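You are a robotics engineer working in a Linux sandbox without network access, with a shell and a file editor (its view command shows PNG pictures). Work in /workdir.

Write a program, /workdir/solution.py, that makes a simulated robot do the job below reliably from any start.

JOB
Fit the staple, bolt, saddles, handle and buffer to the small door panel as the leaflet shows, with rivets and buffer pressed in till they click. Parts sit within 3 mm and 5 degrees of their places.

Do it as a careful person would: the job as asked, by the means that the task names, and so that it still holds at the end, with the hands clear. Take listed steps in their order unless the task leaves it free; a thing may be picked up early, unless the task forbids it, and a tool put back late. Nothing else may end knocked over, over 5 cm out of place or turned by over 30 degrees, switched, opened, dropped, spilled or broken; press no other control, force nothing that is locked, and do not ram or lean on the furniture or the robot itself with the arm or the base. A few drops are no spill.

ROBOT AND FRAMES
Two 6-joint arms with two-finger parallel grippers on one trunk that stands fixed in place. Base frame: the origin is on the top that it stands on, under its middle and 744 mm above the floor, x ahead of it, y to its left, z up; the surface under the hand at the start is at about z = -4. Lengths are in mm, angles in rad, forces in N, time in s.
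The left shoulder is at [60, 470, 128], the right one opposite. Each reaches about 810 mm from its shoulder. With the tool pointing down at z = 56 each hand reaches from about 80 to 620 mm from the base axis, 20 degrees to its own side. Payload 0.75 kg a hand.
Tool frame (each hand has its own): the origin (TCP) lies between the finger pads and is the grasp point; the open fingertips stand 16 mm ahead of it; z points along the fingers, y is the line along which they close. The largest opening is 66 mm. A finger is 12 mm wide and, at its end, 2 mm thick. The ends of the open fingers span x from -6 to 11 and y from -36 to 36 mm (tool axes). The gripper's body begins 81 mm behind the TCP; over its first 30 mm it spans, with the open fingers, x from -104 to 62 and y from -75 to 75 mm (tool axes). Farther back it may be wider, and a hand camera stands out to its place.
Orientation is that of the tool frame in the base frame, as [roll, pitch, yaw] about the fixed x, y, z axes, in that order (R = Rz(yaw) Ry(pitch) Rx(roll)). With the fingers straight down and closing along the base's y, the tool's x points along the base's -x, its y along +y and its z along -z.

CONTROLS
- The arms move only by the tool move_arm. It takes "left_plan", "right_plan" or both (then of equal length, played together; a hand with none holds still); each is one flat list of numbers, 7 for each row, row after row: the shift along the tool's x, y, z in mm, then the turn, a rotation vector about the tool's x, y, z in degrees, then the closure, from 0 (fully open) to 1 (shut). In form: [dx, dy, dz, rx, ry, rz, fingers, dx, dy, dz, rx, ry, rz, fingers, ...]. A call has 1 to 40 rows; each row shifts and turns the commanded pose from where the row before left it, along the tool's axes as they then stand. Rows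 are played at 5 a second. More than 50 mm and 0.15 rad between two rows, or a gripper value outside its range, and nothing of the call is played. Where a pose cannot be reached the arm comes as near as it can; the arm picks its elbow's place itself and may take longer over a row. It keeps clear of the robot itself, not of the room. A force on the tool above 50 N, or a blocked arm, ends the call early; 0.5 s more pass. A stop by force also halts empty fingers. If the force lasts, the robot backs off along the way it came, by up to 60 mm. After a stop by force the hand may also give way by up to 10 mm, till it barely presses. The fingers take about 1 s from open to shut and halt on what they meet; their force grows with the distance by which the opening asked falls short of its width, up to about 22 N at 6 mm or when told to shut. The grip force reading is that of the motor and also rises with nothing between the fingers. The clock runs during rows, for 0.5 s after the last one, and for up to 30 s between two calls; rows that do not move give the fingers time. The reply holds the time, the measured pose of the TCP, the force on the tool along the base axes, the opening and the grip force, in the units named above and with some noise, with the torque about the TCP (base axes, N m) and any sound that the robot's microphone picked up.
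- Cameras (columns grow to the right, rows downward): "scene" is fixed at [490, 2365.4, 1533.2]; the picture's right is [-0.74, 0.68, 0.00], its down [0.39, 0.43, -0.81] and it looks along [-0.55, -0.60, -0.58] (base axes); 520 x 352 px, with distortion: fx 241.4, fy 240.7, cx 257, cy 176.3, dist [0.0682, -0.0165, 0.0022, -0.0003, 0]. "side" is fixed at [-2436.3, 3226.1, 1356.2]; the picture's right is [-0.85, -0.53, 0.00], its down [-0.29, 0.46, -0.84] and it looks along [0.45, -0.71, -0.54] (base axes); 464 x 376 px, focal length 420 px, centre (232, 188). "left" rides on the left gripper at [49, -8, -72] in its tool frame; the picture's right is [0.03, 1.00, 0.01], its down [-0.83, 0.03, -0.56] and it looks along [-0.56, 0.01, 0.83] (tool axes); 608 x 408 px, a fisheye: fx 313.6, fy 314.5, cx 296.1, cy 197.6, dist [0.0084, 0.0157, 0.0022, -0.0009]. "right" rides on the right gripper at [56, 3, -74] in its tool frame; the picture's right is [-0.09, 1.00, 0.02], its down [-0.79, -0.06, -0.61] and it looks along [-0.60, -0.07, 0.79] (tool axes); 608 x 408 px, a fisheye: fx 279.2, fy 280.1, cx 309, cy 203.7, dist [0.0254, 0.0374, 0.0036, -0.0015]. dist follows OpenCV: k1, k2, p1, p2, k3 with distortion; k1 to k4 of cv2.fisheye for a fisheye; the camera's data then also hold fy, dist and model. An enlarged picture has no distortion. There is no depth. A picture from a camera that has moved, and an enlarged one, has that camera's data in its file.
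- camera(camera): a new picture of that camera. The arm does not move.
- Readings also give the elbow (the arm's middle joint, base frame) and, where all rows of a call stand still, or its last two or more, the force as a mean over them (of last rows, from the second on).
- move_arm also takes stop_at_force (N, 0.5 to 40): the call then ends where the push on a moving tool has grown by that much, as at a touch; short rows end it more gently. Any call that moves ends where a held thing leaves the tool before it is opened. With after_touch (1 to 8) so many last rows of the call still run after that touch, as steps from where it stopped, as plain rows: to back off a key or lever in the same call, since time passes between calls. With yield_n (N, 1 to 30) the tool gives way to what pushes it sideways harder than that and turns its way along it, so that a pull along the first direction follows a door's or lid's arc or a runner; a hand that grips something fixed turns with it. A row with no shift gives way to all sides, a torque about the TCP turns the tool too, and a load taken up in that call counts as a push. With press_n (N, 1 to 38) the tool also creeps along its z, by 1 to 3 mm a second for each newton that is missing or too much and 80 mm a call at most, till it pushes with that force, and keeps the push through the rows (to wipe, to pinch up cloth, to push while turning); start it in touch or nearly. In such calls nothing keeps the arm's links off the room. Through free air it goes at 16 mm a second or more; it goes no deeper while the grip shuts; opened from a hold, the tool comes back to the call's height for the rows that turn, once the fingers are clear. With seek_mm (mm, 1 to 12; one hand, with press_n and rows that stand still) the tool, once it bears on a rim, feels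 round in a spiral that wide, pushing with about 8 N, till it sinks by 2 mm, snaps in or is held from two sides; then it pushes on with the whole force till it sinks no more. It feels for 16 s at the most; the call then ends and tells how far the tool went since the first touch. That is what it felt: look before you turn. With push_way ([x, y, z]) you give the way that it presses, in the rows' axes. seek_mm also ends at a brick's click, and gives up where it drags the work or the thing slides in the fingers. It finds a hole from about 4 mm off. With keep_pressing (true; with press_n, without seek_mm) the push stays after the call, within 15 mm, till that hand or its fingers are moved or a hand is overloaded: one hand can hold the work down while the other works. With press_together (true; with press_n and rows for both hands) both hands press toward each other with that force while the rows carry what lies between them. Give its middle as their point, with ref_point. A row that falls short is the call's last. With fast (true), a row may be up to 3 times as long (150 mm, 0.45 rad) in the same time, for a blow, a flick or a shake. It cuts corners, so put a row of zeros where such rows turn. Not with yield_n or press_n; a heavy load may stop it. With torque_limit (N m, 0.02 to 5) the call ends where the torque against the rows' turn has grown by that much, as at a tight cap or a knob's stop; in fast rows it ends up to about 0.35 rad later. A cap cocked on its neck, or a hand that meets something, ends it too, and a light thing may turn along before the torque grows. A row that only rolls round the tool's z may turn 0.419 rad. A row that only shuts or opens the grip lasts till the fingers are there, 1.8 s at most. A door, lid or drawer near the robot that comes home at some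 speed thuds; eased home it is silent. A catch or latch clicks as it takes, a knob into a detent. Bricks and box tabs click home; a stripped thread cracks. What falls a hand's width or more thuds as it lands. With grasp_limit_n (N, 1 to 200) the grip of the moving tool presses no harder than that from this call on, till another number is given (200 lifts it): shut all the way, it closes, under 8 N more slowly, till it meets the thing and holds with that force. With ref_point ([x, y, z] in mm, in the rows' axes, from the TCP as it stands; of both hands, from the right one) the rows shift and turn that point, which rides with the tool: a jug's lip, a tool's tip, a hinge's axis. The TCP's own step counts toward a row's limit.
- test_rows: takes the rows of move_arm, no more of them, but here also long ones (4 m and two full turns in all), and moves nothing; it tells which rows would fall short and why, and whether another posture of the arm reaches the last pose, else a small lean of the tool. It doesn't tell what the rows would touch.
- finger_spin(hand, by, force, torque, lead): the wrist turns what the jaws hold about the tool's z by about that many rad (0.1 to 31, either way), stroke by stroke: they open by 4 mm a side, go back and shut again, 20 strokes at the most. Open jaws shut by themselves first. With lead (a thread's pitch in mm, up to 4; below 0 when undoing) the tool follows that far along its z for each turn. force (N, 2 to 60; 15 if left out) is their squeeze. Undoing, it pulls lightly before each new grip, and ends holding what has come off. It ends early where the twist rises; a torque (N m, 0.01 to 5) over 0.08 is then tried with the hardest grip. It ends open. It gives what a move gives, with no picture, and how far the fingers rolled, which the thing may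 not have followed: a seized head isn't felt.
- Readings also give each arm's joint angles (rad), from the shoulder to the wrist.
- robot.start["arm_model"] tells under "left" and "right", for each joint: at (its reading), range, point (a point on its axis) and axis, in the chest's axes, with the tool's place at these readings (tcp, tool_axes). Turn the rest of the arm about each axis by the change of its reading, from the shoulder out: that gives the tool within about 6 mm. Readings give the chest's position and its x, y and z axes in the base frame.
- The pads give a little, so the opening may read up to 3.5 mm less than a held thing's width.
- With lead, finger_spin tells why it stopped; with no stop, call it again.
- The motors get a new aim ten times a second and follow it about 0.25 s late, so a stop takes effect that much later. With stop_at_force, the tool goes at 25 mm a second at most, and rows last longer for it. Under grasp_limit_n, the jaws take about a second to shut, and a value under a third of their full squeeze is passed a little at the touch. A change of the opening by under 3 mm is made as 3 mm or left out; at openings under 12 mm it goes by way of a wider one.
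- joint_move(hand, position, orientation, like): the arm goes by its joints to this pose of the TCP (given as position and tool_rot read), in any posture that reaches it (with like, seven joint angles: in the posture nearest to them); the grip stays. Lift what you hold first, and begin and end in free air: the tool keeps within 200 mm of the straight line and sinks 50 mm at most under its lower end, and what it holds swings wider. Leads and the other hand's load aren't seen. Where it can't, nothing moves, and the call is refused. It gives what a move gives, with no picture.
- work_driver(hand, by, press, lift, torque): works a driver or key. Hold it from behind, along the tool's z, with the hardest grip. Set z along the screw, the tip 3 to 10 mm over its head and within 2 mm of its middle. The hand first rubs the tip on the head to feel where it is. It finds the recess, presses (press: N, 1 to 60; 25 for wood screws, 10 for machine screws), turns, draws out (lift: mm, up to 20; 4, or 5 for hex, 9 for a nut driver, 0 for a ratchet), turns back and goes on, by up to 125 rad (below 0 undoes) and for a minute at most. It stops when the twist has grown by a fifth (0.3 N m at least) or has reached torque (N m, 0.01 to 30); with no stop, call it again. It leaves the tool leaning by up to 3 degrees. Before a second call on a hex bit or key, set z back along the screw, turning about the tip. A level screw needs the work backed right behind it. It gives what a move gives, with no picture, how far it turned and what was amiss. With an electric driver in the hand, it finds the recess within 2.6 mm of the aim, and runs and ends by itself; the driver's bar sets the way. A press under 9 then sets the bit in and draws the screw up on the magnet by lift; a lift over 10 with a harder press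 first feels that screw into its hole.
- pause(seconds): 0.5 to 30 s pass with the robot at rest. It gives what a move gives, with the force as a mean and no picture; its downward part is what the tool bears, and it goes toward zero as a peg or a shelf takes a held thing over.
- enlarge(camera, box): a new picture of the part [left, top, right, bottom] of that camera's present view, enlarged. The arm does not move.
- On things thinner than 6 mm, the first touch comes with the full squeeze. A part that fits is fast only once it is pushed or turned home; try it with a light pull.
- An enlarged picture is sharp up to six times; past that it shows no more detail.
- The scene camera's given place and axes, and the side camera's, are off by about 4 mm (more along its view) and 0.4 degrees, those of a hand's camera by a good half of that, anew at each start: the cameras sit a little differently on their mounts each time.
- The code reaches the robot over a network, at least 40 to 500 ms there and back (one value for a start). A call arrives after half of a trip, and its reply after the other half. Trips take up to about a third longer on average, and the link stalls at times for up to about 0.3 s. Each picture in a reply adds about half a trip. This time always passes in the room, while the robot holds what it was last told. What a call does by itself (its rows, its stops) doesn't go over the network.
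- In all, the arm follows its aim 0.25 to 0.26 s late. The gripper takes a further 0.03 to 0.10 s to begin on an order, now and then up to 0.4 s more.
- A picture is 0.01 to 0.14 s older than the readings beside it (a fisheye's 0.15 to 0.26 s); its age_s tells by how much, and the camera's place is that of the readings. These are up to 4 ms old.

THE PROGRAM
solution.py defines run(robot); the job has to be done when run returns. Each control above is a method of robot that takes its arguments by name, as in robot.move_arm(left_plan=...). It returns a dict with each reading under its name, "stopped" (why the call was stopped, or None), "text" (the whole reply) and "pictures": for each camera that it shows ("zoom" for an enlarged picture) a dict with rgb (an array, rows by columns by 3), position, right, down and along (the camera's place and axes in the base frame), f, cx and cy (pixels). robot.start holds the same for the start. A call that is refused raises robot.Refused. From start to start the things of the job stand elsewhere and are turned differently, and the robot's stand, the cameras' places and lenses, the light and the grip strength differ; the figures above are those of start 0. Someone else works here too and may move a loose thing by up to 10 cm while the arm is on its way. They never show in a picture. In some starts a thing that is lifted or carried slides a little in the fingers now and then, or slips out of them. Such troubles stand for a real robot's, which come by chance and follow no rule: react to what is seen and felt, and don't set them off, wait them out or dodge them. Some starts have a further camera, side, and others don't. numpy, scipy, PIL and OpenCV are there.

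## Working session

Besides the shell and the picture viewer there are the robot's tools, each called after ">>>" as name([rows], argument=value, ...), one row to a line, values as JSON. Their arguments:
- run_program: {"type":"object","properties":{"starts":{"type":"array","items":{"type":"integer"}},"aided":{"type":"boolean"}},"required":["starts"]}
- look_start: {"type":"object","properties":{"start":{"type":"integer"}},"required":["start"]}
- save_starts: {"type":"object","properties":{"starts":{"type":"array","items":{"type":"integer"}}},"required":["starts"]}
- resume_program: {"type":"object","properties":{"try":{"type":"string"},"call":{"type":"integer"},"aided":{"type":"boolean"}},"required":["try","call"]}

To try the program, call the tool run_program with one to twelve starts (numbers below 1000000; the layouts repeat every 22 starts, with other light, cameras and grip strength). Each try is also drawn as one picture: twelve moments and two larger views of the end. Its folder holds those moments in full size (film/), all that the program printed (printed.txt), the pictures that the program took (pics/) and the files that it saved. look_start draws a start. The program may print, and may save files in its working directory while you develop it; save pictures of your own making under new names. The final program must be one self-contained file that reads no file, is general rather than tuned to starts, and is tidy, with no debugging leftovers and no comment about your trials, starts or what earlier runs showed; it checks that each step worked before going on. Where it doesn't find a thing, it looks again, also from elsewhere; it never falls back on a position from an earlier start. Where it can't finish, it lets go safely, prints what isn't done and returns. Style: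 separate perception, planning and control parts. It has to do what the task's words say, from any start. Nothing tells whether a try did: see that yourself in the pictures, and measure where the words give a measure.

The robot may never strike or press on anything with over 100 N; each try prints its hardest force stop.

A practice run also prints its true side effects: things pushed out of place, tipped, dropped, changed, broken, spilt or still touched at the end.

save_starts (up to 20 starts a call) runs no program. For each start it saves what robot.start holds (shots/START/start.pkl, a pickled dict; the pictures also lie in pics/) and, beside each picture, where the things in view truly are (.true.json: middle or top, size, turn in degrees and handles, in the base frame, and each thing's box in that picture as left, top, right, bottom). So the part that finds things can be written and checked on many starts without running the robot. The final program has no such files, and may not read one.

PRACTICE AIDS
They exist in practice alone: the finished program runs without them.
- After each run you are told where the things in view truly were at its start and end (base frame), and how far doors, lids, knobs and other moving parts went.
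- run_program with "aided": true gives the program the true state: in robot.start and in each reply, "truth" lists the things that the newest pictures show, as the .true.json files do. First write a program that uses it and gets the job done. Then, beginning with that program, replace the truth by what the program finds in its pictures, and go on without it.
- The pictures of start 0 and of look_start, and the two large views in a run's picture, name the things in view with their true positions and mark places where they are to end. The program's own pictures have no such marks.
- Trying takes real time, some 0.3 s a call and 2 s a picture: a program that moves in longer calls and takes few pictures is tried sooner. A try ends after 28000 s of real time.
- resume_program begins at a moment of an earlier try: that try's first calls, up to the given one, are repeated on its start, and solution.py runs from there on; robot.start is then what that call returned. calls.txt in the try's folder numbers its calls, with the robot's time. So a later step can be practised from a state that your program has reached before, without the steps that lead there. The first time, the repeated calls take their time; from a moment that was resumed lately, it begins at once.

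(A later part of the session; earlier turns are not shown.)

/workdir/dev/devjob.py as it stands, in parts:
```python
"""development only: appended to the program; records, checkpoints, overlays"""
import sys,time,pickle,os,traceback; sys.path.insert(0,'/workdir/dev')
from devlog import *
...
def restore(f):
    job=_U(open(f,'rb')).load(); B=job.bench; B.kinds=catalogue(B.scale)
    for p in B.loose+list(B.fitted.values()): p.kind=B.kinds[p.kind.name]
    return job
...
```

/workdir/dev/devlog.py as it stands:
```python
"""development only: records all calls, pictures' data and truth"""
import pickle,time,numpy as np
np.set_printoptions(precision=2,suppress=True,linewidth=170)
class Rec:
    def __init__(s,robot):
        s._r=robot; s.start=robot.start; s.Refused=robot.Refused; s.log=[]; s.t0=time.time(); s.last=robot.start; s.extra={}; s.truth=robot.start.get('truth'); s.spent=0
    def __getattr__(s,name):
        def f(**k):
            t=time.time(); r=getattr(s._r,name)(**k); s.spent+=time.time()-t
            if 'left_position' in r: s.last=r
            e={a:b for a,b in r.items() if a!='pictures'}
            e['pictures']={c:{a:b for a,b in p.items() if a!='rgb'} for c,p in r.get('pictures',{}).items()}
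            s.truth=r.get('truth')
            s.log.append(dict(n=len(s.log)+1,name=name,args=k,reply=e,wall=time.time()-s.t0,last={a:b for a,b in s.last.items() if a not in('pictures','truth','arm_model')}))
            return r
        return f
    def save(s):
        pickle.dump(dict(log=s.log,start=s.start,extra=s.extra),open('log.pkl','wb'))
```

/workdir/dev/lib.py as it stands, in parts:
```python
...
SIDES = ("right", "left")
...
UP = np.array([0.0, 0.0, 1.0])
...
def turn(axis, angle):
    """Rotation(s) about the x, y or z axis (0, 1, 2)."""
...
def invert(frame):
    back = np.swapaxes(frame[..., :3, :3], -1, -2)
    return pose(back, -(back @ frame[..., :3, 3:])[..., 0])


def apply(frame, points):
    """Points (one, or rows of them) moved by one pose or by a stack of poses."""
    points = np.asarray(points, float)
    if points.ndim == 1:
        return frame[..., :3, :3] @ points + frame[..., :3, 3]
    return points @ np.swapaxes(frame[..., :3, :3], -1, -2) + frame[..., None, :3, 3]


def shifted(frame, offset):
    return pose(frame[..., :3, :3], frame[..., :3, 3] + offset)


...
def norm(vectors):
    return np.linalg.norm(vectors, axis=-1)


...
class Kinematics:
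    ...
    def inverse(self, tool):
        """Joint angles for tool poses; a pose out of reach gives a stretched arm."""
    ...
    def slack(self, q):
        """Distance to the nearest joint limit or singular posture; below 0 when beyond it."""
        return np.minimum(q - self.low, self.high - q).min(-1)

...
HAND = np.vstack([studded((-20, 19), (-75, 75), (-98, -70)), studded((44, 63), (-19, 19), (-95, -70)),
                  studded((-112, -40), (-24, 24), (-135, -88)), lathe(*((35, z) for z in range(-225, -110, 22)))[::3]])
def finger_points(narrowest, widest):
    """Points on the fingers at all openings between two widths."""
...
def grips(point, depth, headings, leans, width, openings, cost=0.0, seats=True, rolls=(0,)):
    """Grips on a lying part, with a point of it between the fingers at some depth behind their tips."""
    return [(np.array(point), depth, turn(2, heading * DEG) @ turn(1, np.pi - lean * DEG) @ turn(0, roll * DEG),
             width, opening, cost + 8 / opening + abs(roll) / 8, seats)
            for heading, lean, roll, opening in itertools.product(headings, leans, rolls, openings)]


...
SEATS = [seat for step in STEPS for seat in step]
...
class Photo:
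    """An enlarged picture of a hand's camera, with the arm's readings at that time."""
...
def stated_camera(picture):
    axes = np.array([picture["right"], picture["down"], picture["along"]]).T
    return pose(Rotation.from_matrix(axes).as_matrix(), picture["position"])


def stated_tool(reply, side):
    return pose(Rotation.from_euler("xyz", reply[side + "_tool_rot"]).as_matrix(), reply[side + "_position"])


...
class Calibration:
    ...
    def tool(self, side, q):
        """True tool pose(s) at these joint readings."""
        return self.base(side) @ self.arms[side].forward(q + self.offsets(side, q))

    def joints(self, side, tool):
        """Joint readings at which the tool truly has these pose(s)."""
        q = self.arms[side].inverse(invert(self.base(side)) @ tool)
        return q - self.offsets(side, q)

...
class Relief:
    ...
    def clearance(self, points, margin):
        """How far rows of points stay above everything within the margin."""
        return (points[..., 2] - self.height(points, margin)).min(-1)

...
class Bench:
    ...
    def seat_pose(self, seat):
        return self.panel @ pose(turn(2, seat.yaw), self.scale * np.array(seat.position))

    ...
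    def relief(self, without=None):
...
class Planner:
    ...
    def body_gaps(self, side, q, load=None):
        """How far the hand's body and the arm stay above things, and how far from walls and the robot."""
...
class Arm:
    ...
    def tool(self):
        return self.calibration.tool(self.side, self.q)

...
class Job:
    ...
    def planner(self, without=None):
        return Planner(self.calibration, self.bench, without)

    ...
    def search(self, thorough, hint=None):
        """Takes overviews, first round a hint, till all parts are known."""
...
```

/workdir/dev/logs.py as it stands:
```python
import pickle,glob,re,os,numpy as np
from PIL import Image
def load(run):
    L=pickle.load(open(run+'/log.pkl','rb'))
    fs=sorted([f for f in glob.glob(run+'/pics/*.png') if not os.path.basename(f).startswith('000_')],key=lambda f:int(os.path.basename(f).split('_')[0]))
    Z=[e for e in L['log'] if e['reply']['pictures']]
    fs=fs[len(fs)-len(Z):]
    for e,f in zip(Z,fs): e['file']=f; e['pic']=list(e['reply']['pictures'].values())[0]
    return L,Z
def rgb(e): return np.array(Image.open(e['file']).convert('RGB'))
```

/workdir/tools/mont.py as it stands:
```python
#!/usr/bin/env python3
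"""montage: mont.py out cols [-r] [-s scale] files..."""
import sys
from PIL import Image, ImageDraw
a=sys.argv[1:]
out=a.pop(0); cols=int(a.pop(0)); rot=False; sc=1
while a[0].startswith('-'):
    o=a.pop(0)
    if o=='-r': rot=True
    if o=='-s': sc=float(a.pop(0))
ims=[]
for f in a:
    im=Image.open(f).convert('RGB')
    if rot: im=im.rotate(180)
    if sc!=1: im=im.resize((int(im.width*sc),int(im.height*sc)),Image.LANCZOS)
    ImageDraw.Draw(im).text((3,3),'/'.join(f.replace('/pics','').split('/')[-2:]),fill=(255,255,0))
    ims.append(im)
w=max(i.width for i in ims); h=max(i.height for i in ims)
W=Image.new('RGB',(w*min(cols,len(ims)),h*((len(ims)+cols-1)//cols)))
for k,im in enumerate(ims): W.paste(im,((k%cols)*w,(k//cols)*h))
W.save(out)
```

```bash
cd /workdir; sed -n '1~6p' /tmp/mon.txt; for k in $(seq 0 11); do d=runs/024_start$k; echo "== $k: $(grep -c checkpoint $d/notes.txt) $(grep checkpoint $d/notes.txt | tail -1) $(grep '] move' $d/notes.txt | tail -1 | cut -c1-30)"; grep -E -A0 'SETBACK|END' $d/notes.txt | cut -c1-170 | head -8; grep -A30 'END crash' $d/notes.txt | tail -4; done
```

```text
== 0: 3 [108] checkpoint  wall 250 [108] move rivet 1 right True 
[113] END crash Traceback (most recent call last):
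--
    job.assemble(); job.withdraw(); job.report(); say('END open',len(job.open_seats()))
    say(' at grip', apply(arm.tool, FINGERTIP) - apply(tool, FINGERTIP), arm.reply[arm.side + '_mean force'])  #DEV
                                                                         ~~~~~~~~~^^^^^^^^^^^^^^^^^^^^^^^^^^
KeyError: 'right_mean force'

== 1: 35 [765] checkpoint  wall 1457 [730] move buffer 13 right Tru
[132] SETBACK the right arm stopped in row 8 (right hand): the held thing left the tool; the commanded pose is now the measured one
--
[313] SETBACK the rivet is no longer where it was
--
[339] SETBACK the rivet cannot be seated as it sits in the hand
--
[766] END open 0
== 2: 13 [297] checkpoint recovered wall 588 [297] move rivet 7 right True 
[280] SETBACK the right arm stopped in row 16 (right hand): the held thing left the tool; the commanded pose is now the measured one
--
[309] END crash Traceback (most recent call last):
--
    job.assemble(); job.withdraw(); job.report(); say('END open',len(job.open_seats()))
    say(' at grip', apply(arm.tool, FINGERTIP) - apply(tool, FINGERTIP), arm.reply[arm.side + '_mean force'])  #DEV
                                                                         ~~~~~~~~~^^^^^^^^^^^^^^^^^^^^^^^^^^
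KeyError: 'right_mean force'

== 3: 36 [630] checkpoint  wall 1199 [616] move rivet 11 right Fals
[89] SETBACK the staple is no longer where it was
--
[477] SETBACK the rivet is no longer where it was
--
[631] END open 3
== 4: 28 [569] checkpoint  wall 1157 [534] move buffer 13 right Tru
[570] END open 0
== 5: 39 [673] checkpoint  wall 1228 [636] move buffer 13 right Tru
[145] SETBACK the grip on the rivet failed
--
[217] SETBACK no bolt that can be gripped is in sight
--
[262] SETBACK the saddle is no longer where it was
--
[495] SETBACK the left arm stopped in row 5 (left hand): the held thing left the tool; the commanded pose is now the measured one
--
== 6: 31 [679] checkpoint  wall 1283 [682] move rivet 11 left False
[124] SETBACK the rivet is not in its seat
--
[150] SETBACK the grip on the staple failed
--
[169] SETBACK the right arm stopped in row 1 (right hand): the force on the tool passed its limit at 52 N (the readings are from after the stop); the commanded pose is no
--
[382] SETBACK the saddle is no longer where it was
--
    say(' at grip', apply(arm.tool, FINGERTIP) - apply(tool, FINGERTIP), arm.reply[arm.side + '_mean force'])  #DEV
                                                                         ~~~~~~~~~^^^^^^^^^^^^^^^^^^^^^^^^^^
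KeyError: 'left_mean force'

== 7: 49 [611] checkpoint upset wall 1257 [555] move rivet 11 left True 
[162] SETBACK no bolt that can be gripped is in sight
--
[171] SETBACK no bolt that can be gripped is in sight
--
[178] SETBACK no bolt that can be gripped is in sight
--
[185] SETBACK no bolt that can be gripped is in sight
--
== 8: 31 [721] checkpoint  wall 1624 [688] move buffer 13 right Tru
[439] SETBACK the rivet did not click
--
[507] SETBACK the rivet did not click
--
[722] END open 0
== 9: 32 [718] checkpoint  wall 1605 [638] move buffer 13 right Tru
[170] SETBACK no bolt that can be gripped is in sight
--
[719] END open 0
== 10: 31 [594] checkpoint  wall 1090 [594] move rivet 11 left True 
[260] SETBACK the saddle is no longer where it was
--
[464] SETBACK the handle does not go into its seat
--
[469] SETBACK the left arm stopped in row 7 (left hand): the held thing left the tool; the commanded pose is now the measured one
--
[487] SETBACK the grip on the handle failed
--
    say(' at grip', apply(arm.tool, FINGERTIP) - apply(tool, FINGERTIP), arm.reply[arm.side + '_mean force'])  #DEV
                                                                         ~~~~~~~~~^^^^^^^^^^^^^^^^^^^^^^^^^^
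KeyError: 'left_mean force'

== 11: 27 [908] checkpoint upset wall 1720 [906] move rivet 9 right True 
[426] SETBACK the rivet did not click
--
[664] SETBACK the rivet does not go into its seat
--
[773] SETBACK the rivet is no longer where it was
--
[908] SETBACK the rivet is no longer where it was
--sed: can't read /tmp/mon.txt: No such file or directory
```

```bash
cd /workdir; ls runs | tail -3; cat > tools/n.sh <<'E'
#!/bin/bash
# n.sh run start from to [pattern to drop]
awk -F'[][]' -v a=$3 -v b=$4 '$2+0>=a && $2+0<=b' /workdir/runs/$1_start$2/notes.txt | grep -vE "${5:-settle|checkpoint|drift}" | sed 's/  */ /g; s/\[ /[/g; s/ \]/]/g' | cut -c1-150
E
chmod +x tools/n.sh; cat > /tmp/a.py <<'E'
import pickle
for k in (0,2,6,10):
    L=pickle.load(open('/workdir/runs/024_start%d/log.pkl'%k,'rb'))['log']; e=L[-1]; r=e['reply']
    print(k,r['stopped'],[x for x in r['text'].split('\n') if not x.startswith(('left_','right_','chest'))][:4],len(list(e['args'].values())[0])//7)
E
python3 /tmp/a.py; tools/n.sh 024 3 440 640 'settle|checkpoint|drift|at grip|shut'
```

```text
024_start7
024_start8
024_start9
0 None ['t: 212.1', "right hand out of reach, approached as far as the arm can: row 5 (row 5: the arm would meet the robot's body; short by 3.0 mm and 0.0 rad)", "right joints allow a turn about the tool's z of: [0.175, 0.0]"] 8
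2 None ['t: 623.7', "right hand out of reach, approached as far as the arm can: row 2 (row 2: the arm would meet the robot's body; short by 3.0 mm and 0.0 rad)", "right joints allow a turn about the tool's z of: [0.349, 0.0]"] 9
6 None ['t: 1272.2', "left hand out of reach, approached as far as the arm can: row 7 (row 7: the arm would meet the robot's body; short by 3.0 mm and 0.0 rad)", "left joints allow a turn about the tool's z of: [0.524, 0.0]", 'stops so far: 1, the hardest at 52 N'] 9
10 None ['t: 1035.5', "left hand out of reach, approached as far as the arm can: row 5 (row 5: the arm would meet the robot's body; short by 3.0 mm and 0.017 rad)", "left joints allow a turn about the tool's z of: [0.0, 0.0]"] 11
[441] pick moved [-0.27 -0.62 0.19] 0.7 0.73 1.0 0.76
[454] held [-0.72 -0.37 -0.46 -0.72 -17.75 -0.08] 0.69 8.8
[458] move rivet 11 right False 31.1 [360. -220. -2.82] grip 20 to [364.81 -217.22 -1.7]
[460] pick moved [-2.22 2.39 0.18] 3.4 0.72 1.0 0.76
[471] held [11.98 0.12 3.96 0.88 -33.17 0.08] 0.49 8.8
[475] move rivet 11 right False 31.1 [360. -220. -2.82] grip 20 to [364.81 -217.22 -1.7]
[477] SETBACK the rivet is no longer where it was
[479] overview 0 right ['rivet']
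[480] suspect rivet [318.17 -218.63 -2.87] 0.65 ('rivet', (0.65), (1.0), True_)
[480] move rivet 11 right False 30.9 [317.31 -219.2 -2.62] grip 20 to [325.37 -218.56 -1.7]
[482] pick moved [-0.14 0.48 0.03] 0.6 0.76 1.0 0.65
[490] held [2.58 -0.41 0.53 0.18 -9.53 0.01] 0.72 8.8
[494] move rivet 11 right False 30.8 [320. -220. -2.82] grip 20 to [325.37 -218.56 -1.7]
[496] pick moved [-1.08 0.53 0.08] 1.2 0.68 1.0 0.65
[505] held [0.61 -0.14 -0.71 -0.17 -27.89 -0.26] 0.6 8.8
[509] move rivet 11 right False 30.8 [320. -220. -2.82] grip 20 to [325.37 -218.56 -1.7]
[511] pick moved [-2.26 1.51 0.17] 3.0 0.66 1.0 0.65
[520] held [1.74 -0.21 0.11 0.59 -3.22 0.05] 0.56 8.8
[524] move rivet 11 right False 30.8 [320. -220. -2.82] grip 20 to [325.37 -218.56 -1.7]
[526] pick moved [-1.07 -1.33 0.11] 1.8 0.65 1.0 0.65
[533] held [2.85 -0.42 0.91 0.29 -4.64 -0.01] 0.7 8.8
[537] move rivet 11 right False 30.8 [320. -220. -2.82] grip 20 to [325.37 -218.56 -1.7]
[539] pick moved [-1.33 -1. 0.11] 1.7 0.67 1.0 0.65
[546] held [3.06 -0.02 0.06 0.49 -6.94 0.03] 0.61 8.6
[550] move rivet 11 right False 30.8 [320. -220. -2.82] grip 20 to [325.37 -218.56 -1.7]
[552] pick moved [-2.23 0.19 0.13] 2.3 0.68 1.0 0.65
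[559] held [3.21 -0.48 0.95 -0.35 -6.49 -0.01] 0.71 8.8
[563] move rivet 11 right False 30.8 [320. -220. -2.82] grip 20 to [325.37 -218.56 -1.7]
[565] pick moved [-3.03 -3.18 0.15] 4.4 0.71 1.0 0.65
[572] held [11.35 0.36 2.67 1.11 -41.1 0.3] 0.46 8.8
[576] move rivet 11 right False 30.8 [320. -220. -2.82] grip 20 to [325.37 -218.56 -1.7]
[578] pick moved [-1.54 -1.2 0.12] 2.8 0.69 1.0 0.65
[585] held [2.63 -0.03 0.41 0.96 -11.92 0.04] 0.58 8.8
[589] move rivet 11 right False 30.8 [320. -220. -2.82] grip 20 to [325.37 -218.56 -1.7]
[591] pick moved [-1.78 0.33 0.06] 2.0 0.66 1.0 0.65
[598] held [2.28 -0.5 0.43 -0.47 -6.08 -0.03] 0.67 8.8
[602] move rivet 11 right False 30.8 [320. -220. -2.82] grip 20 to [325.37 -218.56 -1.7]
[604] pick moved [-0.89 0.93 0.11] 1.4 0.64 1.0 0.65
[612] held [3.11 -0.37 0.74 0.3 -4.71 0.02] 0.64 8.8
[616] move rivet 11 right False 30.8 [320. -220. -2.82] grip 20 to [325.37 -218.56 -1.7]
[618] pick moved [-1.22 -1.37 0.03] 1.9 0.68 1.0 0.65
[626] held [1.62 -0.34 0.27 0.43 -3.32 0.03] 0.62 8.8
[631] END open 3
```

```bash
cd /workdir; cat > dev/off.py <<'E'
"""offline access to a run that has checkpoints"""
import sys,glob,time; sys.path.insert(0,'/workdir/dev')
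import lib
exec(open('/workdir/dev/devjob.py').read(),lib.__dict__)
from data import *
from lib import restore,tw
class Run:
    def __init__(s,r,k):
        s.path='/workdir/runs/%03d_start%d'%(r,k); s.L,s.Z=load(s.path); s.log=s.L['log']
        s.cks=sorted(int(re.findall(r'job(\d+)',f)[0]) for f in glob.glob(s.path+'/job*.pkl')); s.cal=s.job(9999).calibration if s.cks else None
    def job(s,n): return restore(s.path+'/job%d.pkl'%max([c for c in s.cks if c<=n] or s.cks[:1]))
    def __getitem__(s,n):
        e=[e for e in s.Z if e['n']==n][0]; cal=s.cal
        side=e['args']['camera']; pic=dict(e['pic'],rgb=rgb(e))
        q=cal.arms[side].inverse(stated_camera(pic)@invert(cal.mounts[side]))
        p=Photo(pic,side,q,e['last'][side+'_width'],cal); p.e=e; return p
    def truth(s,n,name=''): return [t for t in s.log[n-1]['reply'].get('truth') or [] if name in t['name']]
    def q(s,n,side): return s.cal.arms[side].inverse(stated_tool(s.log[n-1]['last'],side))
    def notes(s,pat): return [(int(l[1:l.index(']')]),l[l.index(']')+1:].strip()) for l in open(s.path+'/notes.txt') if l[0]=='[' and re.search(pat,l)]
def nums(l): return [float(x) for x in re.findall(r'-?\d+\.?\d*(?:e-?\d+)?',l)]
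E
cat > /tmp/a.py <<'E'
import sys; sys.path.insert(0,'/workdir/dev')
from off import *
allq=[]
for k in range(12):
    R=Run(24,k); pl=R.job(9999).planner()
    for e in R.log:
        if e['name']!='move_arm': continue
        side=list(e['args'])[0][:-5]; q=R.q(e['n'],side); t=e['reply']['text']; arm=R.cal.arms[side]
        allq.append(q*[1,1,1,arm.sign,1,arm.sign])
        if 'out of reach' in t:
            print(k,e['n'],side,q,pl.body_gaps(side,q[None])[1],R.cal.tool(side,q)[:3,3].round(),R.cal.tool(side,q)[:3,0],re.findall(r'\(row \d+: (.*?)\)',t)[:1])
allq=np.array(allq)
print([ (a,allq[(abs(allq[:,5])>=a)&(abs(allq[:,5])<a+.5),4].max(initial=0).round(2).item()) for a in np.arange(0,3.1,.5).tolist()])
R=Run(24,3); job=R.job(600); B=job.bench; pl=job.planner(); k=B.kinds['rivet']; print(B.scale,apply(invert(B.panel),B.leaflet[0][:3,3]),B.seat_pose(SEATS[11])[:3,3])
T=shifted(B.seat_pose(SEATS[11]),k.proud*UP)@k.symmetries
for side in SIDES:
  for g in (k.grips[1],k.grips[7]):
    tools=T@g.tool; q=R.cal.joints(side,tools); ab,be=pl.body_gaps(side,q); sl=R.cal.arms[side].slack(q); cl=pl.relief.clearance(apply(tools,g.fingers),1)
    print(side,' '.join('%d:%.2f,%d,%d,%d'%(i,sl[i],ab[i],be[i],cl[i]) for i in range(36) if sl[i]>-.1))
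E
OMP_NUM_THREADS=1 python3 /tmp/a.py
```

```text
0 113 right [ 1.55  0.64  1.43 -0.27  1.55 -0.51] [63.44] [128. -67.  22.] [ 0.46 -0.69  0.56] ["the arm would meet the robot's body; short by 3.0 mm and 0.0 rad"]
2 301 right [ 0.58 -0.21  2.67  0.65  0.9   1.02] [49.06] [ 149. -298.   27.] [-0.59  0.64  0.49] ["the arm would meet the robot's body; short by 4.0 mm and 0.0 rad"]
2 309 right [ 0.59 -0.2   2.67  0.65  0.9   1.02] [49.54] [ 149. -298.   26.] [-0.59  0.64  0.49] ["the arm would meet the robot's body; short by 3.0 mm and 0.0 rad"]
6 100 right [ 1.83  0.39  1.99 -0.68  1.11 -0.84] [63.44] [  82. -129.    6.] [ 0.81 -0.14  0.56] ["the arm would meet the robot's body; short by 8.0 mm and 0.017 rad"]
6 687 left [ 1.52  0.51  1.55 -0.04  1.06 -0.55] [63.46] [91. 11. 23.] [0.45 0.89 0.  ] ["the arm would meet the robot's body; short by 3.0 mm and 0.0 rad"]
7 485 right [ 0.91 -0.35  2.55  0.13  1.16 -2.43] [4.49] [ 132. -324.   63.] [ 0.96  0.11 -0.27] ["the arm would meet the robot's body; short by 16.0 mm and 0.14 rad"]
10 420 left [ 0.8  -0.32  2.46 -0.19  1.34 -0.74] [53.36] [205. 384.  87.] [0.23 0.9  0.38] ["the arm would meet the robot's body; short by 12.0 mm and 0.087 rad"]
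10 602 left [ 1.5   0.78  1.08 -0.03  1.68 -0.13] [62.31] [98.  1. 29.] [0.2  0.9  0.38] ["the arm would meet the robot's body; short by 3.0 mm and 0.017 rad"]
10 603 left [ 1.5   0.78  1.08 -0.03  1.68 -0.13] [62.31] [98.  1. 29.] [0.2  0.9  0.38] ["the arm would meet the robot's body; short by 3.0 mm and 0.017 rad"]
10 605 left [ 1.5   0.78  1.08 -0.03  1.68 -0.13] [62.33] [98.  1. 29.] [0.2  0.9  0.38] ["the arm would meet the robot's body; short by 3.0 mm and 0.017 rad"]
10 607 left [ 1.5   0.78  1.08 -0.03  1.67 -0.13] [63.02] [99. -1. 28.] [0.2  0.9  0.38] ["the arm would meet the robot's body; short by 3.0 mm and 0.017 rad"]
[(0.0, 1.97), (0.5, 1.99), (1.0, 1.98), (1.5, 1.95), (2.0, 1.96), (2.5, 2.01), (3.0, 0.0)]
0.929686003361894 [-52.5  161.   -27.89] [325.68  53.45  23.01]
right 7:-0.05,13,56,-21 8:0.18,12,63,-21 9:0.29,12,63,-1 10:0.38,12,63,-1 11:0.45,12,63,-18 12:0.47,28,63,-21 13:0.31,28,63,-22 14:0.17,29,63,-25 15:0.06,22,63,-25 16:0.03,22,63,-25 17:0.09,20,63,-25 18:0.21,22,63,-23 19:0.35,33,63,-21 20:0.50,33,63,-21 21:0.44,33,63,-21 22:0.36,33,63,-21 23:0.27,45,63,-17 24:0.15,61,62,-1
right 8:0.12,-9,60,-25 9:0.25,-9,63,-2 10:0.35,-9,63,-9 11:0.44,4,63,-22 12:0.45,6,63,-25 13:0.27,6,63,-26 14:0.10,5,63,-26 15:-0.06,-4,63,-27 17:-0.02,-4,63,-26 18:0.14,-4,63,-26 19:0.32,6,63,-23 20:0.49,6,63,-19 21:0.42,6,63,-20 22:0.33,6,63,-20 23:0.22,27,63,-20 24:0.07,34,59,-2
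left 0:0.32,53,63,-21 1:0.17,53,63,-23 2:0.01,40,63,-25 5:-0.09,28,63,-25 6:0.06,28,63,-22 7:0.22,13,63,-21 8:0.37,12,63,-21 9:0.52,12,63,-1 10:0.64,12,63,-1 11:0.58,12,63,-18 12:0.51,28,63,-21 13:0.44,28,59,-22 14:0.36,29,52,-25 15:0.28,22,43,-25 16:0.19,22,31,-25 17:0.06,20,16,-25 26:-0.08,61,4,-1 27:0.11,61,21,-1 28:0.22,61,35,-1 29:0.31,61,46,-1 30:0.39,61,54,-1 31:0.46,45,61,-1 32:0.53,45,63,-17 33:0.60,40,63,-21 34:0.62,40,63,-21 35:0.47,53,63,-21
left 0:0.42,34,63,-23 1:0.27,29,63,-26 2:0.14,27,63,-26 5:-0.06,6,63,-27 6:0.18,6,63,-26 7:0.32,4,63,-25 8:0.46,-9,63,-25 9:0.62,-9,63,-2 10:0.58,-9,63,-9 11:0.51,4,62,-22 12:0.42,6,58,-25 13:0.33,6,52,-26 14:0.23,5,42,-26 15:0.11,-4,30,-27 16:-0.06,-4,16,-27 28:0.01,31,21,-2 29:0.15,34,34,-2 30:0.26,34,45,-2 31:0.36,27,54,-2 32:0.45,27,60,-15 33:0.53,27,63,-20 34:0.61,27,63,-20 35:0.57,29,63,-20
```

```bash
cd /workdir; cat > /tmp/a.py <<'E'
import sys; sys.path.insert(0,'/workdir/dev')
from off import *
ok1=[];ok2=[]
for k in range(12):
    R=Run(24,k)
    for e in R.log:
        if e['name']!='move_arm': continue
        side=list(e['args'])[0][:-5]; T=stated_tool(e['reply'],side); t=e['reply']['text']; arm=R.cal.arms[side]; q=arm.inverse(T)
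        H=np.vstack([HAND,finger_points(*[e['reply'][side+'_width']]*2)]); p=apply(T,H)
        low=p[:,2]<100; d1=np.where(low,norm(p[:,:2]),999); s=(p-arm.shoulder)@turn(2,arm.sign*q[0]); d2=np.where(s[:,2]<70,norm(s[:,:2]),999)
        a=(round(d1.min()),p[d1.argmin()].round().astype(int).tolist(),H[d1.argmin()].astype(int).tolist()); b=(round(d2.min()),s[d2.argmin()].round().astype(int).tolist(),H[d2.argmin()].astype(int).tolist(),round(float(q[0]),1))
        if 'out of reach' in t: print(k,e['n'],a if a[0]<100 else b, (p[norm(p[:,:2])<60,2].min(initial=999)).round())
        else: ok1.append(a); ok2.append(b)
for x in sorted(ok1)[:40:5]: print(x)
for x in sorted(ok2)[:60:6]: print(x)
R=Run(24,10); print(R.log[601]['reply']['text'][:420]); print([ (k,v) for k,v in R.log[601]['reply'].items() if not k.startswith(('left_','right_','chest','text','truth','pict'))])
E
OMP_NUM_THREADS=1 python3 /tmp/a.py
```

```text
0 113 (43, [34, 27, 46], [-94, 24, -88]) 37.0
2 301 (105, [103, 24, -22], [-20, -75, -98], 0.6) 999.0
2 309 (106, [103, 24, -23], [-20, -75, -98], 0.6) 999.0
6 100 (37, [11, -35, 73], [-20, -75, -98]) 51.0
6 687 (29, [14, 25, 88], [-20, -75, -70]) 39.0
7 485 (106, [103, -24, 9], [-20, 75, -70], 0.9) 999.0
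10 420 (110, [109, -16, 37], [19, -75, -70], 0.8) 999.0
10 602 (27, [23, -15, 97], [0, -75, -70]) 89.0
10 603 (27, [23, -15, 97], [0, -75, -70]) 89.0
10 605 (27, [23, -15, 97], [0, -75, -70]) 89.0
10 607 (28, [24, -16, 95], [0, -75, -70]) 87.0
(27, [23, -15, 97], [0, -75, -70])
(28, [9, -27, 95], [-20, -75, -70])
(36, [12, -34, 73], [-20, -75, -98])
(42, [33, 27, 61], [-94, 24, -88])
(44, [25, 36, 68], [19, 75, -70])
(48, [34, -34, 91], [19, -75, -84])
(50, [36, -35, 66], [-112, -24, -135])
(50, [38, 33, 97], [-112, 24, -135])
(95, [67, 67, -3], [-112, 24, -88], 1.0)
(98, [98, -7, -18], [63, 19, -70], 1.1)
(100, [99, -7, -32], [63, 19, -70], 1.1)
(104, [76, 71, 17], [-112, 24, -88], 0.9)
(105, [102, -25, 9], [-20, 75, -70], 0.9)
(105, [103, 24, -22], [-20, -75, -98], 0.6)
(106, [103, 24, -23], [-20, -75, -98], 0.6)
(107, [106, -16, 6], [19, -75, -70], 0.9)
(109, [108, -16, 20], [19, -75, -70], 0.8)
(118, [117, 16, -23], [-20, -75, -70], 1.8)
t: 1029.2
left_position: [97.9, 8.3, 30.7]
left_tool_rot: [-3.114, -0.396, 1.501]
left_contact_force: [-1.3, -8.9, 12.3]
left_ft_torque: [0.24, 1.0, 0.43]
left_width: 23.1
left_grasp_force: 0.1
left_joint angles: [1.501, 0.777, 0.0, 1.082, -0.028, 1.679, -0.133]
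left_elbow: [78.1, 217.9, 300.0]
left hand out of reach, approached as far as the arm can: row 2 (row 2: the arm would meet the robot's body; short by 3.0 mm
[('stopped', None), ('t', 1029.2), ('left hand out of reach, approached as far as the arm can', "row 2 (row 2: the arm would meet the robot's body; short by 3.0 mm and 0.017 rad)"), ("left joints allow a turn about the tool's z of", [0.0, -2.793])]
```

```bash
cd /workdir; tools/n.sh 024 11 170 430 'settle|checkpoint|at grip|pick moved|shut' | cut -c1-110; tools/n.sh 024 6 95 172 'checkpoint|overview'; grep -h ' press' runs/024_start8/notes.txt
```

```text
[171] move bolt 3 left True 5.4 [485.86 268.26 2.31] grip 114 to [356.94 -98.36 29.23]
[183] drift left [0.26 0.55 -1.15] 0.58 0.72
[183] drift right [0.51 -0.55 -0.94] 0.62 0.87
[183] held [0.02 -0.3 1.22 0.91 -1.3 -0.34] 0.61 8.6
[191] down [0.11 -1.05 1.84] -2 20.2 [0.29, -0.46, 0.43]
[196] drift left [0.34 0.68 -1.19] 0.59 0.66
[196] drift right [0.54 -0.46 -0.99] 0.61 0.84
[196] held [0.07 -0.01 0.06 0.29 0.14 -0.07] 0.63 8.6
[205] down [-0.81 -1.9 4.43] -2 20.2 [0.83, -1.06, 1.34]
[210] drift left [0.39 0.19 -0.73] 0.6 0.68
[210] drift right [0.47 -0.47 -1.45] 0.62 0.94
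[210] held [-0.7 0.1 0.94 0.42 -0.69 0.02] 0.46 8.4
[220] down [-0.51 -0.17 0.64] -2 20.2 [0.97, -1.09, 0.23]
[224] drift left [0.74 -0.18 -0.85] 0.57 0.55
[224] drift right [0.65 -0.68 -1.71] 0.57 0.67
[224] seated bolt [-0.68 -2.63 0.62 -0.13 -0.3 0.07] 2.83 0.58 0.83
[224] move saddle 4 right True 2.3 [431.17 -290.73 1.38] grip 7 to [363.54 -41.12 23.28]
[240] drift right [0.75 -0.68 -0.57] 0.71 0.24
[240] drift left [0.18 0.11 -1.31] 0.39 0.79
[240] held [-0.13 0.02 0.46 -0.1 -0.19 -0.04] 0.45 13.4
[248] down [0.86 1.63 0.93] -2 7.7 [-1.7, -2.54, 11.06]
[252] drift right [2.63 -0.19 -0.12] 0.36 0.21
[252] drift left [0. 0. -0.] 0.27 0.72
[252] seated saddle [-1.65 0.99 -0.18 -0.24 0.94 0.13] 2.11 0.37 0.62
[252] move saddle 5 right True 2.3 [345.8 -428.58 1.15] grip 7 to [351.32 -147.02 23.28]
[264] drift right [-0.39 0.21 -0.04] 0.36 0.33
[264] drift left [-0. 0. -0.] 0.26 0.97
[264] held [-0.07 -0.52 -0.08 -0.1 0.16 -0.03] 0.43 13.4
[272] down [1.03 0.59 -0.91] -2 7.7 [0.11, -0.11, 6.5]
[276] drift right [3.93 -0.46 -0.63] 0.69 0.31
[276] drift left [2.17 0.73 -0.29] 0.32 0.81
[276] seated saddle [-1.56 1.34 -0.19 0.52 -0.03 0.01] 2.08 0.43 0.68
[276] move rivet 6 right True 3.7 [183.3 36.35 -1.5] grip 6 to [385.48 -43.66 29.28]
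[286] drift right [2.53 0.85 -0.57] 0.6 0.52
[286] drift left [1.77 0.81 -0.48] 0.31 0.85
[286] held [-0.64 -0.04 -0.63 0.89 -0.42 0.02] 0.79 9.2
[289] down [-0.52 0.49 9.42] 5.2 12.2 [-2.35, -3.44, 5.94]
[294] drift right [1.48 2.2 -1.28] 0.66 0.48
[294] drift left [2.07 0.44 -0.54] 0.31 0.85
[294] held [1.74 -0.03 -0.51 0.13 -2.36 0.05] 0.74 9.2
[297] down [-1.1 0.75 9.34] 5.2 12.2 [-1.66, -2.67, 5.48]
[302] drift right [1.11 1.58 -1.61] 0.65 0.48
[302] drift left [2.26 0.85 -0.31] 0.31 0.86
[302] held [1.17 -0.03 -0.9 0.18 0.75 -0.01] 0.79 9.2
[312] down [-1.77 1.09 5.27] 5.2 12.2 [-0.42, -0.66, 0.89]
[313] down [-1.64 0.43 0.53] -1 12.2 [-0.74, -0.9, 3.53]
[317] drift right [2.09 -0.23 -0.88] 0.62 0.46
[317] drift left [0. 0. -0.] 0.3 0.79
[317] seated rivet [1.51 0.57 -0.09 -0.01 -0.62 -0.07] 1.78 0.44 0.52
[317] move rivet 7 right True 4.0 [129.13 -12.02 -1.48] grip 4 to [341.6 -38.59 29.28]
[327] drift right [-1.04 0.21 1.37] 0.42 0.45
[327] drift left [0. 0. -0.] 0.29 0.8
[327] held [-1.58 -0.23 0.22 -0.36 -0.13 -0.02] 0.67 9.0
[332] down [-0. -0. 5.26] 5.2 12.2 [0.04, 0.13, 1.08]
[333] down [0.03 -0.52 -0.98] -1 12.2 [-0.19, -0.36, 1.04]
[337] drift right [1.38 -0.58 0.61] 0.47 0.42
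[337] drift left [0. 0. 0.] 0.25 0.79
[337] seated rivet [0.03 -0.03 0.78 0.95 0.93 -0.] 0.9 0.58 0.68
[337] move rivet 8 right True 3.9 [375.64 -323.6 -1.48] grip 6 to [373.27 -149.55 29.28]
[347] drift right [1.91 -0.54 -0.88] 0.5 0.93
[347] drift left [1.43 0.54 0.04] 0.38 0.93
[347] held [0.63 -0.27 -0.81 -0.62 -0.4 -0.] 0.68 9.0
[352] down [-1.25 0.49 4.28] 5.2 12.2 [0.09, -0.07, 1.18]
[353] down [-0.86 0.46 1.57] -1 12.2 [-2.92, -1.42, 4.17]
[357] drift right [0.77 0.51 -1.8] 0.49 0.93
[357] drift left [1.89 0.19 0.01] 0.37 0.9
[357] seated rivet [-1.13 -2.12 1.37 0.48 -0.9 -0.] 2.86 0.54 0.61
[357] move rivet 9 right True 3.3 [541.35 -315.58 -1.5] grip 4 to [329.38 -144.49 29.28]
[367] drift right [-0.11 -0.82 0.55] 0.45 0.55
[367] drift left [0. 0. -0.] 0.28 0.99
[367] held [-0.97 -0.15 -0.15 0.24 1.51 -0.04] 0.59 9.0
[374] down [-0.64 -0.42 4.94] 5.2 12.2 [0.26, 0.68, 1.36]
[375] down [-0.38 0.13 0.55] -1 12.2 [-1.27, -0.48, 4.33]
[379] drift right [0.3 -1.7 0.52] 0.46 0.46
[379] drift left [0. -0. -0.] 0.3 0.95
[379] seated rivet [-1.33 -0.13 1.23 -0.46 0.09 0.02] 1.86 0.75 0.81
[398] !! snap None
[398] press 65 29.5 [-0.14 -0.43 -0.68] 1
[415] !! snap None
[415] press 50 27.7 [0.29 -0.02 -2.13] 1
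[424] press 10 1.7 [-1.74 -2.05 -6.07] 0
[426] SETBACK the rivet did not click
[429] drift right [-0. -0. -0.] 0.24 0.66
[429] drift left [0. 0. -0.] 0.23 0.89
[429] seated rivet [-1.81 -1. -0.09 0.07 -0.7 0.02] 2.12 0.24 -0.56
[95] pick moved [0.18 2.13 0.02] 2.2 0.64 1.0 0.73
[97] settle 1 [0.33 0.01 0.28]
[98] at grip [-0.29 0.06 0.19] [-1.19, -4.44, 10.17]
[99] shut 9.2 10.8 [-0.38 0.65 0.17]
[103] drift right [-0.11 0.39 -0.79] 0.65 0.7
[103] drift left [-0.17 0.21 -1.62] 0.72 0.66
[103] held [-0.18 -0.04 0.05 0.31 0.37 -0.05] 0.83 9.2
[112] settle 7 [2.33 -0.08 -14.7]
[113] down [-0.87 3.51 1.48] 5.5 12.5 [0.39, -1.63, 1.23]
[114] down [0.72 4.22 0.56] -1 12.5 [-5.34, -3.31, 34.34]
[118] drift right [-0.47 0.19 -0.47] 0.36 0.7
[118] drift left [-0.33 0.22 -0.36] 0.42 0.53
[118] seated rivet [0.92 -0.52 1.28 0.47 -0.5 -0.03] 1.73 0.32 -0.39
[121] drift right [-0.93 -0.37 0.68] 0.37 0.73
[121] drift left [-0.21 0.99 0.08] 0.43 0.88
[121] seated rivet [2.06 -0.73 -2.15 0.1 1.01 -0.05] 3.17 0.31 -0.6
[124] drift right [-1.14 -4.89 -0.02] 0.35 0.55
[124] drift left [-0.22 0.8 -0.07] 0.42 0.88
[124] seated rivet [-0.58 -0.48 -0.8 -0.46 1.54 0.03] 1.45 0.31 -0.33
[124] SETBACK the rivet is not in its seat
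[128] drift left [-0.04 -0.08 -0.19] 0.87 0.2
[128] drift right [-1.22 -0.28 -0.75] 0.83 0.55
[128] seated staple [1.77 -1.24 -1.01 -0.1 1.49 -1.68] 3.52 0.46 0.71
[131] suspect rivet [258.25 -46.01 23.97] 0.77 ('rivet', (0.79), (1.0), False_)
[136] examined rivet [258.59 -46.41 24.7] tilt 84 gap 0.0 0.7 0.71
[136] move staple 0 right True 0.5 [245.63 -69.48 31.65] grip 13 to [246.77 -67.33 19.92]
[138] pick moved [0.29 -5.84 1.41] 7.0 0.62 0.72 0.46
[147] settle 7 [0.22 0.37 -2.87]
[148] at grip [5.64 14.69 -4.43] [-5.02, -9.14, 29.16]
[149] shut 0.0 2.9 [6.01 15.45 -5.18]
[150] SETBACK the grip on the staple failed
[154] suspect staple [249.37 -80.5 30.88] 0.69 ('staple', (0.77), (1.0), False_)
[155] suspect staple [-21.89 51.84 1.48] 0.55 ('staple', (0.36), (1.0), False_)
[159] examined staple [248.81 -80.17 33.58] tilt 1 gap 0.4 0.81 1.06
[159] move staple 0 right True 0.5 [248.81 -80.14 33.19] grip 4 to [246.77 -67.33 19.92]
[161] pick moved [-0.41 0.25 -0.02] 0.6 0.78 0.97 0.81
[167] settle 5 [-0.16 -0.48 -0.22]
[168] at grip [3.82 11.12 -3.91] [-7.46, -13.72, 30.11]
[169] !! None stopped in row 1 (right hand): the force on the tool passed its limit at 52 N (the readings are from after the stop); the commanded pose
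[169] SETBACK the right arm stopped in row 1 (right hand): the force on the tool passed its limit at 52 N (the readings are from after the stop); the 
[171] !! thud None
[216]  press 35 23.6 [ 0.42 -0.68 -0.19] 1
[230]  press 35 22.6 [-0.67  0.02  0.7 ] 1
[437]  press 80 43.1 [ 0.85 -1.11 -0.17] 0
[475]  press 15 11.7 [-1.43 -0.62  0.56] 1
[505]  press 85 44.9 [-0.91  0.47  0.3 ] 0
[535]  press 50 29.9 [-0.89 -0.8   0.34] 1
[547]  press 25 15.3 [ 0.65  0.42 -0.59] 1
[563]  press 45 24.0 [-0.11  0.57 -0.47] 1
[661]  press 35 19.8 [0.2  0.26 0.65] 1
[672]  press 20 15.6 [ 0.13 -0.45  1.  ] 1
[719]  press 40 24.0 [-0.59  0.43 -0.15] 1
```

```bash
cd /workdir/runs/024_start11; python3 /workdir/tools/mont.py /tmp/m.jpg 3 -s 0.85 v0224_seated0.jpg v0240_held0.jpg v0240_held1.jpg v0252_seated0.jpg v0276_seated0.jpg v0357_seated0.jpg
```

```text
(no output)
```

View /tmp/m.jpg

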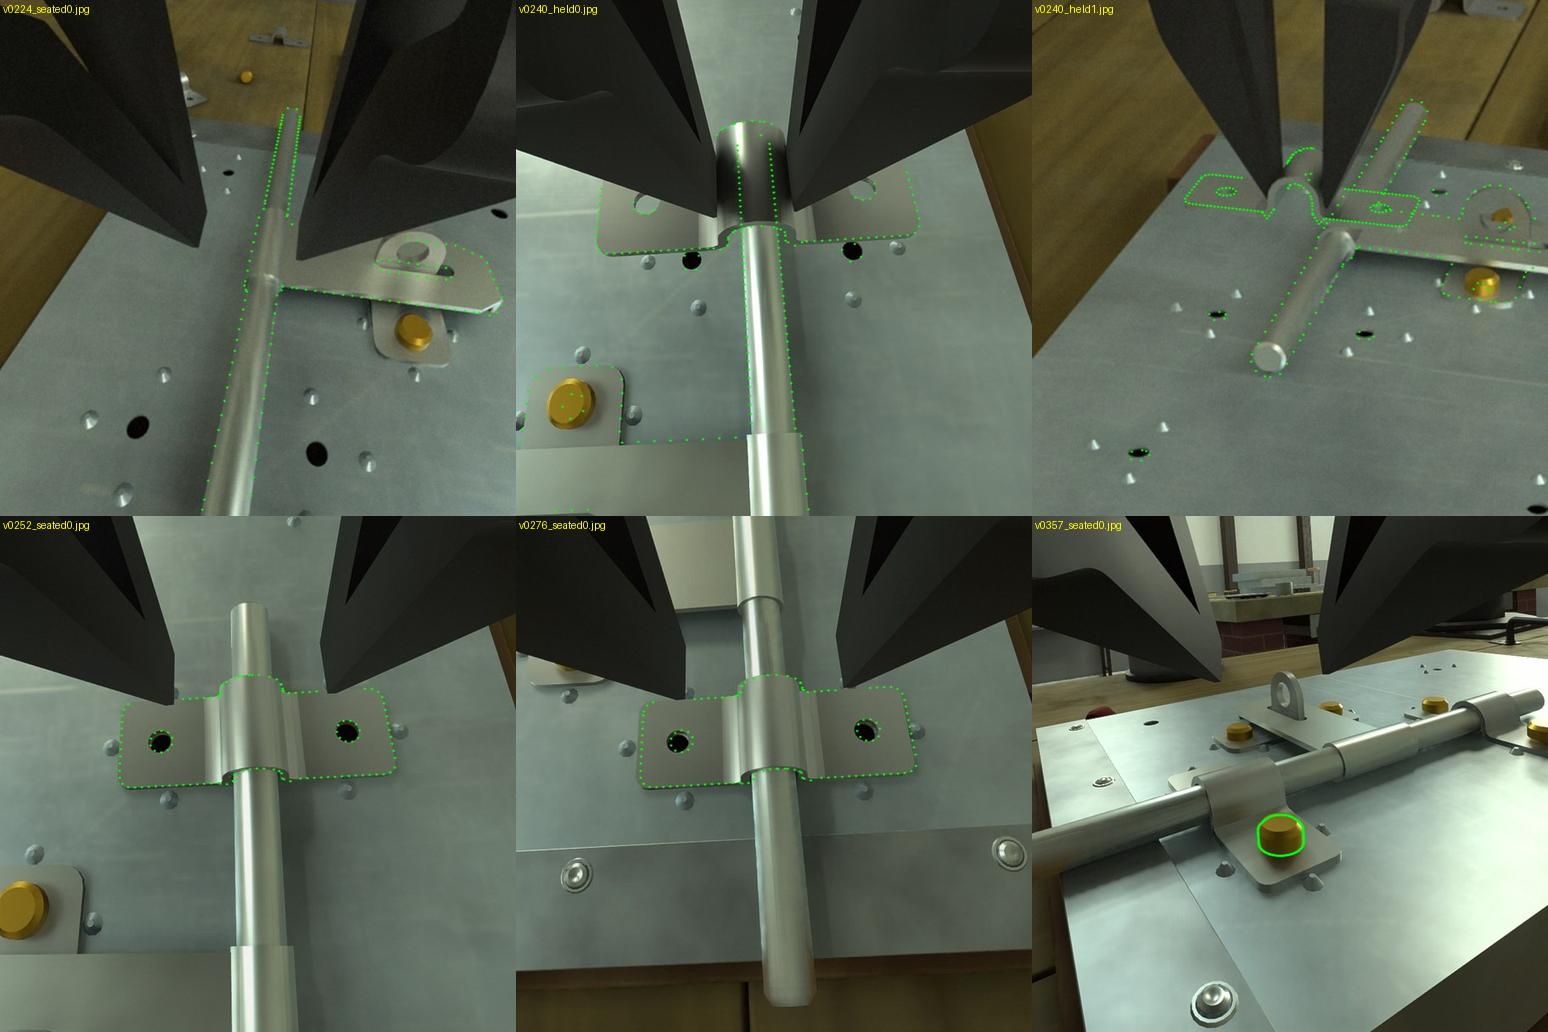

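```bash
cd /workdir/runs/024_start11; ls pics | grep png | awk -F_ '$1>=365 && $1<=430' | tr '\n' ' '; python3 /workdir/tools/mont.py /tmp/m.jpg 3 -s 0.7 v0379_seated0.jpg v0379_seated1.jpg $(ls pics/*.png | awk -F'[/_]' '$2>=380 && $2<=428'); cat > /tmp/a.py <<'E'
import sys; sys.path.insert(0,'/workdir/dev')
from off import *
R=Run(24,11)
for e in R.Z:
    if 355<e['n']<430: print(e['n'],[(t['name'][-5:],np.round(t['centre']).astype(int).tolist()) for t in R.truth(e['n']) if 'centre' in t and norm(np.subtract(t['centre'][:2],[357,-147]))<45])
E
python3 /tmp/a.py
```

```text
369_zoom.png 370_zoom.png 379_zoom.png 380_zoom.png 382_zoom.png 390_zoom.png 391_zoom.png 400_zoom.png 401_zoom.png 403_zoom.png 411_zoom.png 412_zoom.png 423_zoom.png 424_zoom.png 426_zoom.png 356 [('addle', [359, -145, 29]), ('rivet', [381, -147, 20])]
357 [('addle', [359, -145, 29]), ('rivet', [381, -147, 20])]
359 [('addle', [359, -145, 29]), ('rivet', [381, -147, 20])]
366 [('addle', [359, -145, 29]), ('rivet', [337, -141, 64]), ('rivet', [381, -147, 20])]
367 [('addle', [359, -145, 29]), ('rivet', [337, -141, 64]), ('rivet', [381, -147, 20])]
378 [('addle', [359, -146, 29]), ('rivet', [337, -143, 20]), ('rivet', [381, -148, 20])]
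379 [('addle', [359, -146, 29]), ('rivet', [337, -143, 20]), ('rivet', [381, -148, 20])]
381 [('addle', [359, -146, 29]), ('rivet', [337, -143, 20]), ('rivet', [381, -148, 20])]
402 [('addle', [354, -152, 38]), ('rivet', [336, -144, 24]), ('rivet', [375, -162, 33])]
419 [('addle', [354, -152, 38]), ('rivet', [336, -144, 24]), ('rivet', [375, -162, 33])]
428 [('addle', [353, -155, 36]), ('rivet', [331, -154, 30]), ('rivet', [373, -167, 30])]
429 [('addle', [353, -155, 36]), ('rivet', [331, -154, 30]), ('rivet', [373, -167, 30])]
```

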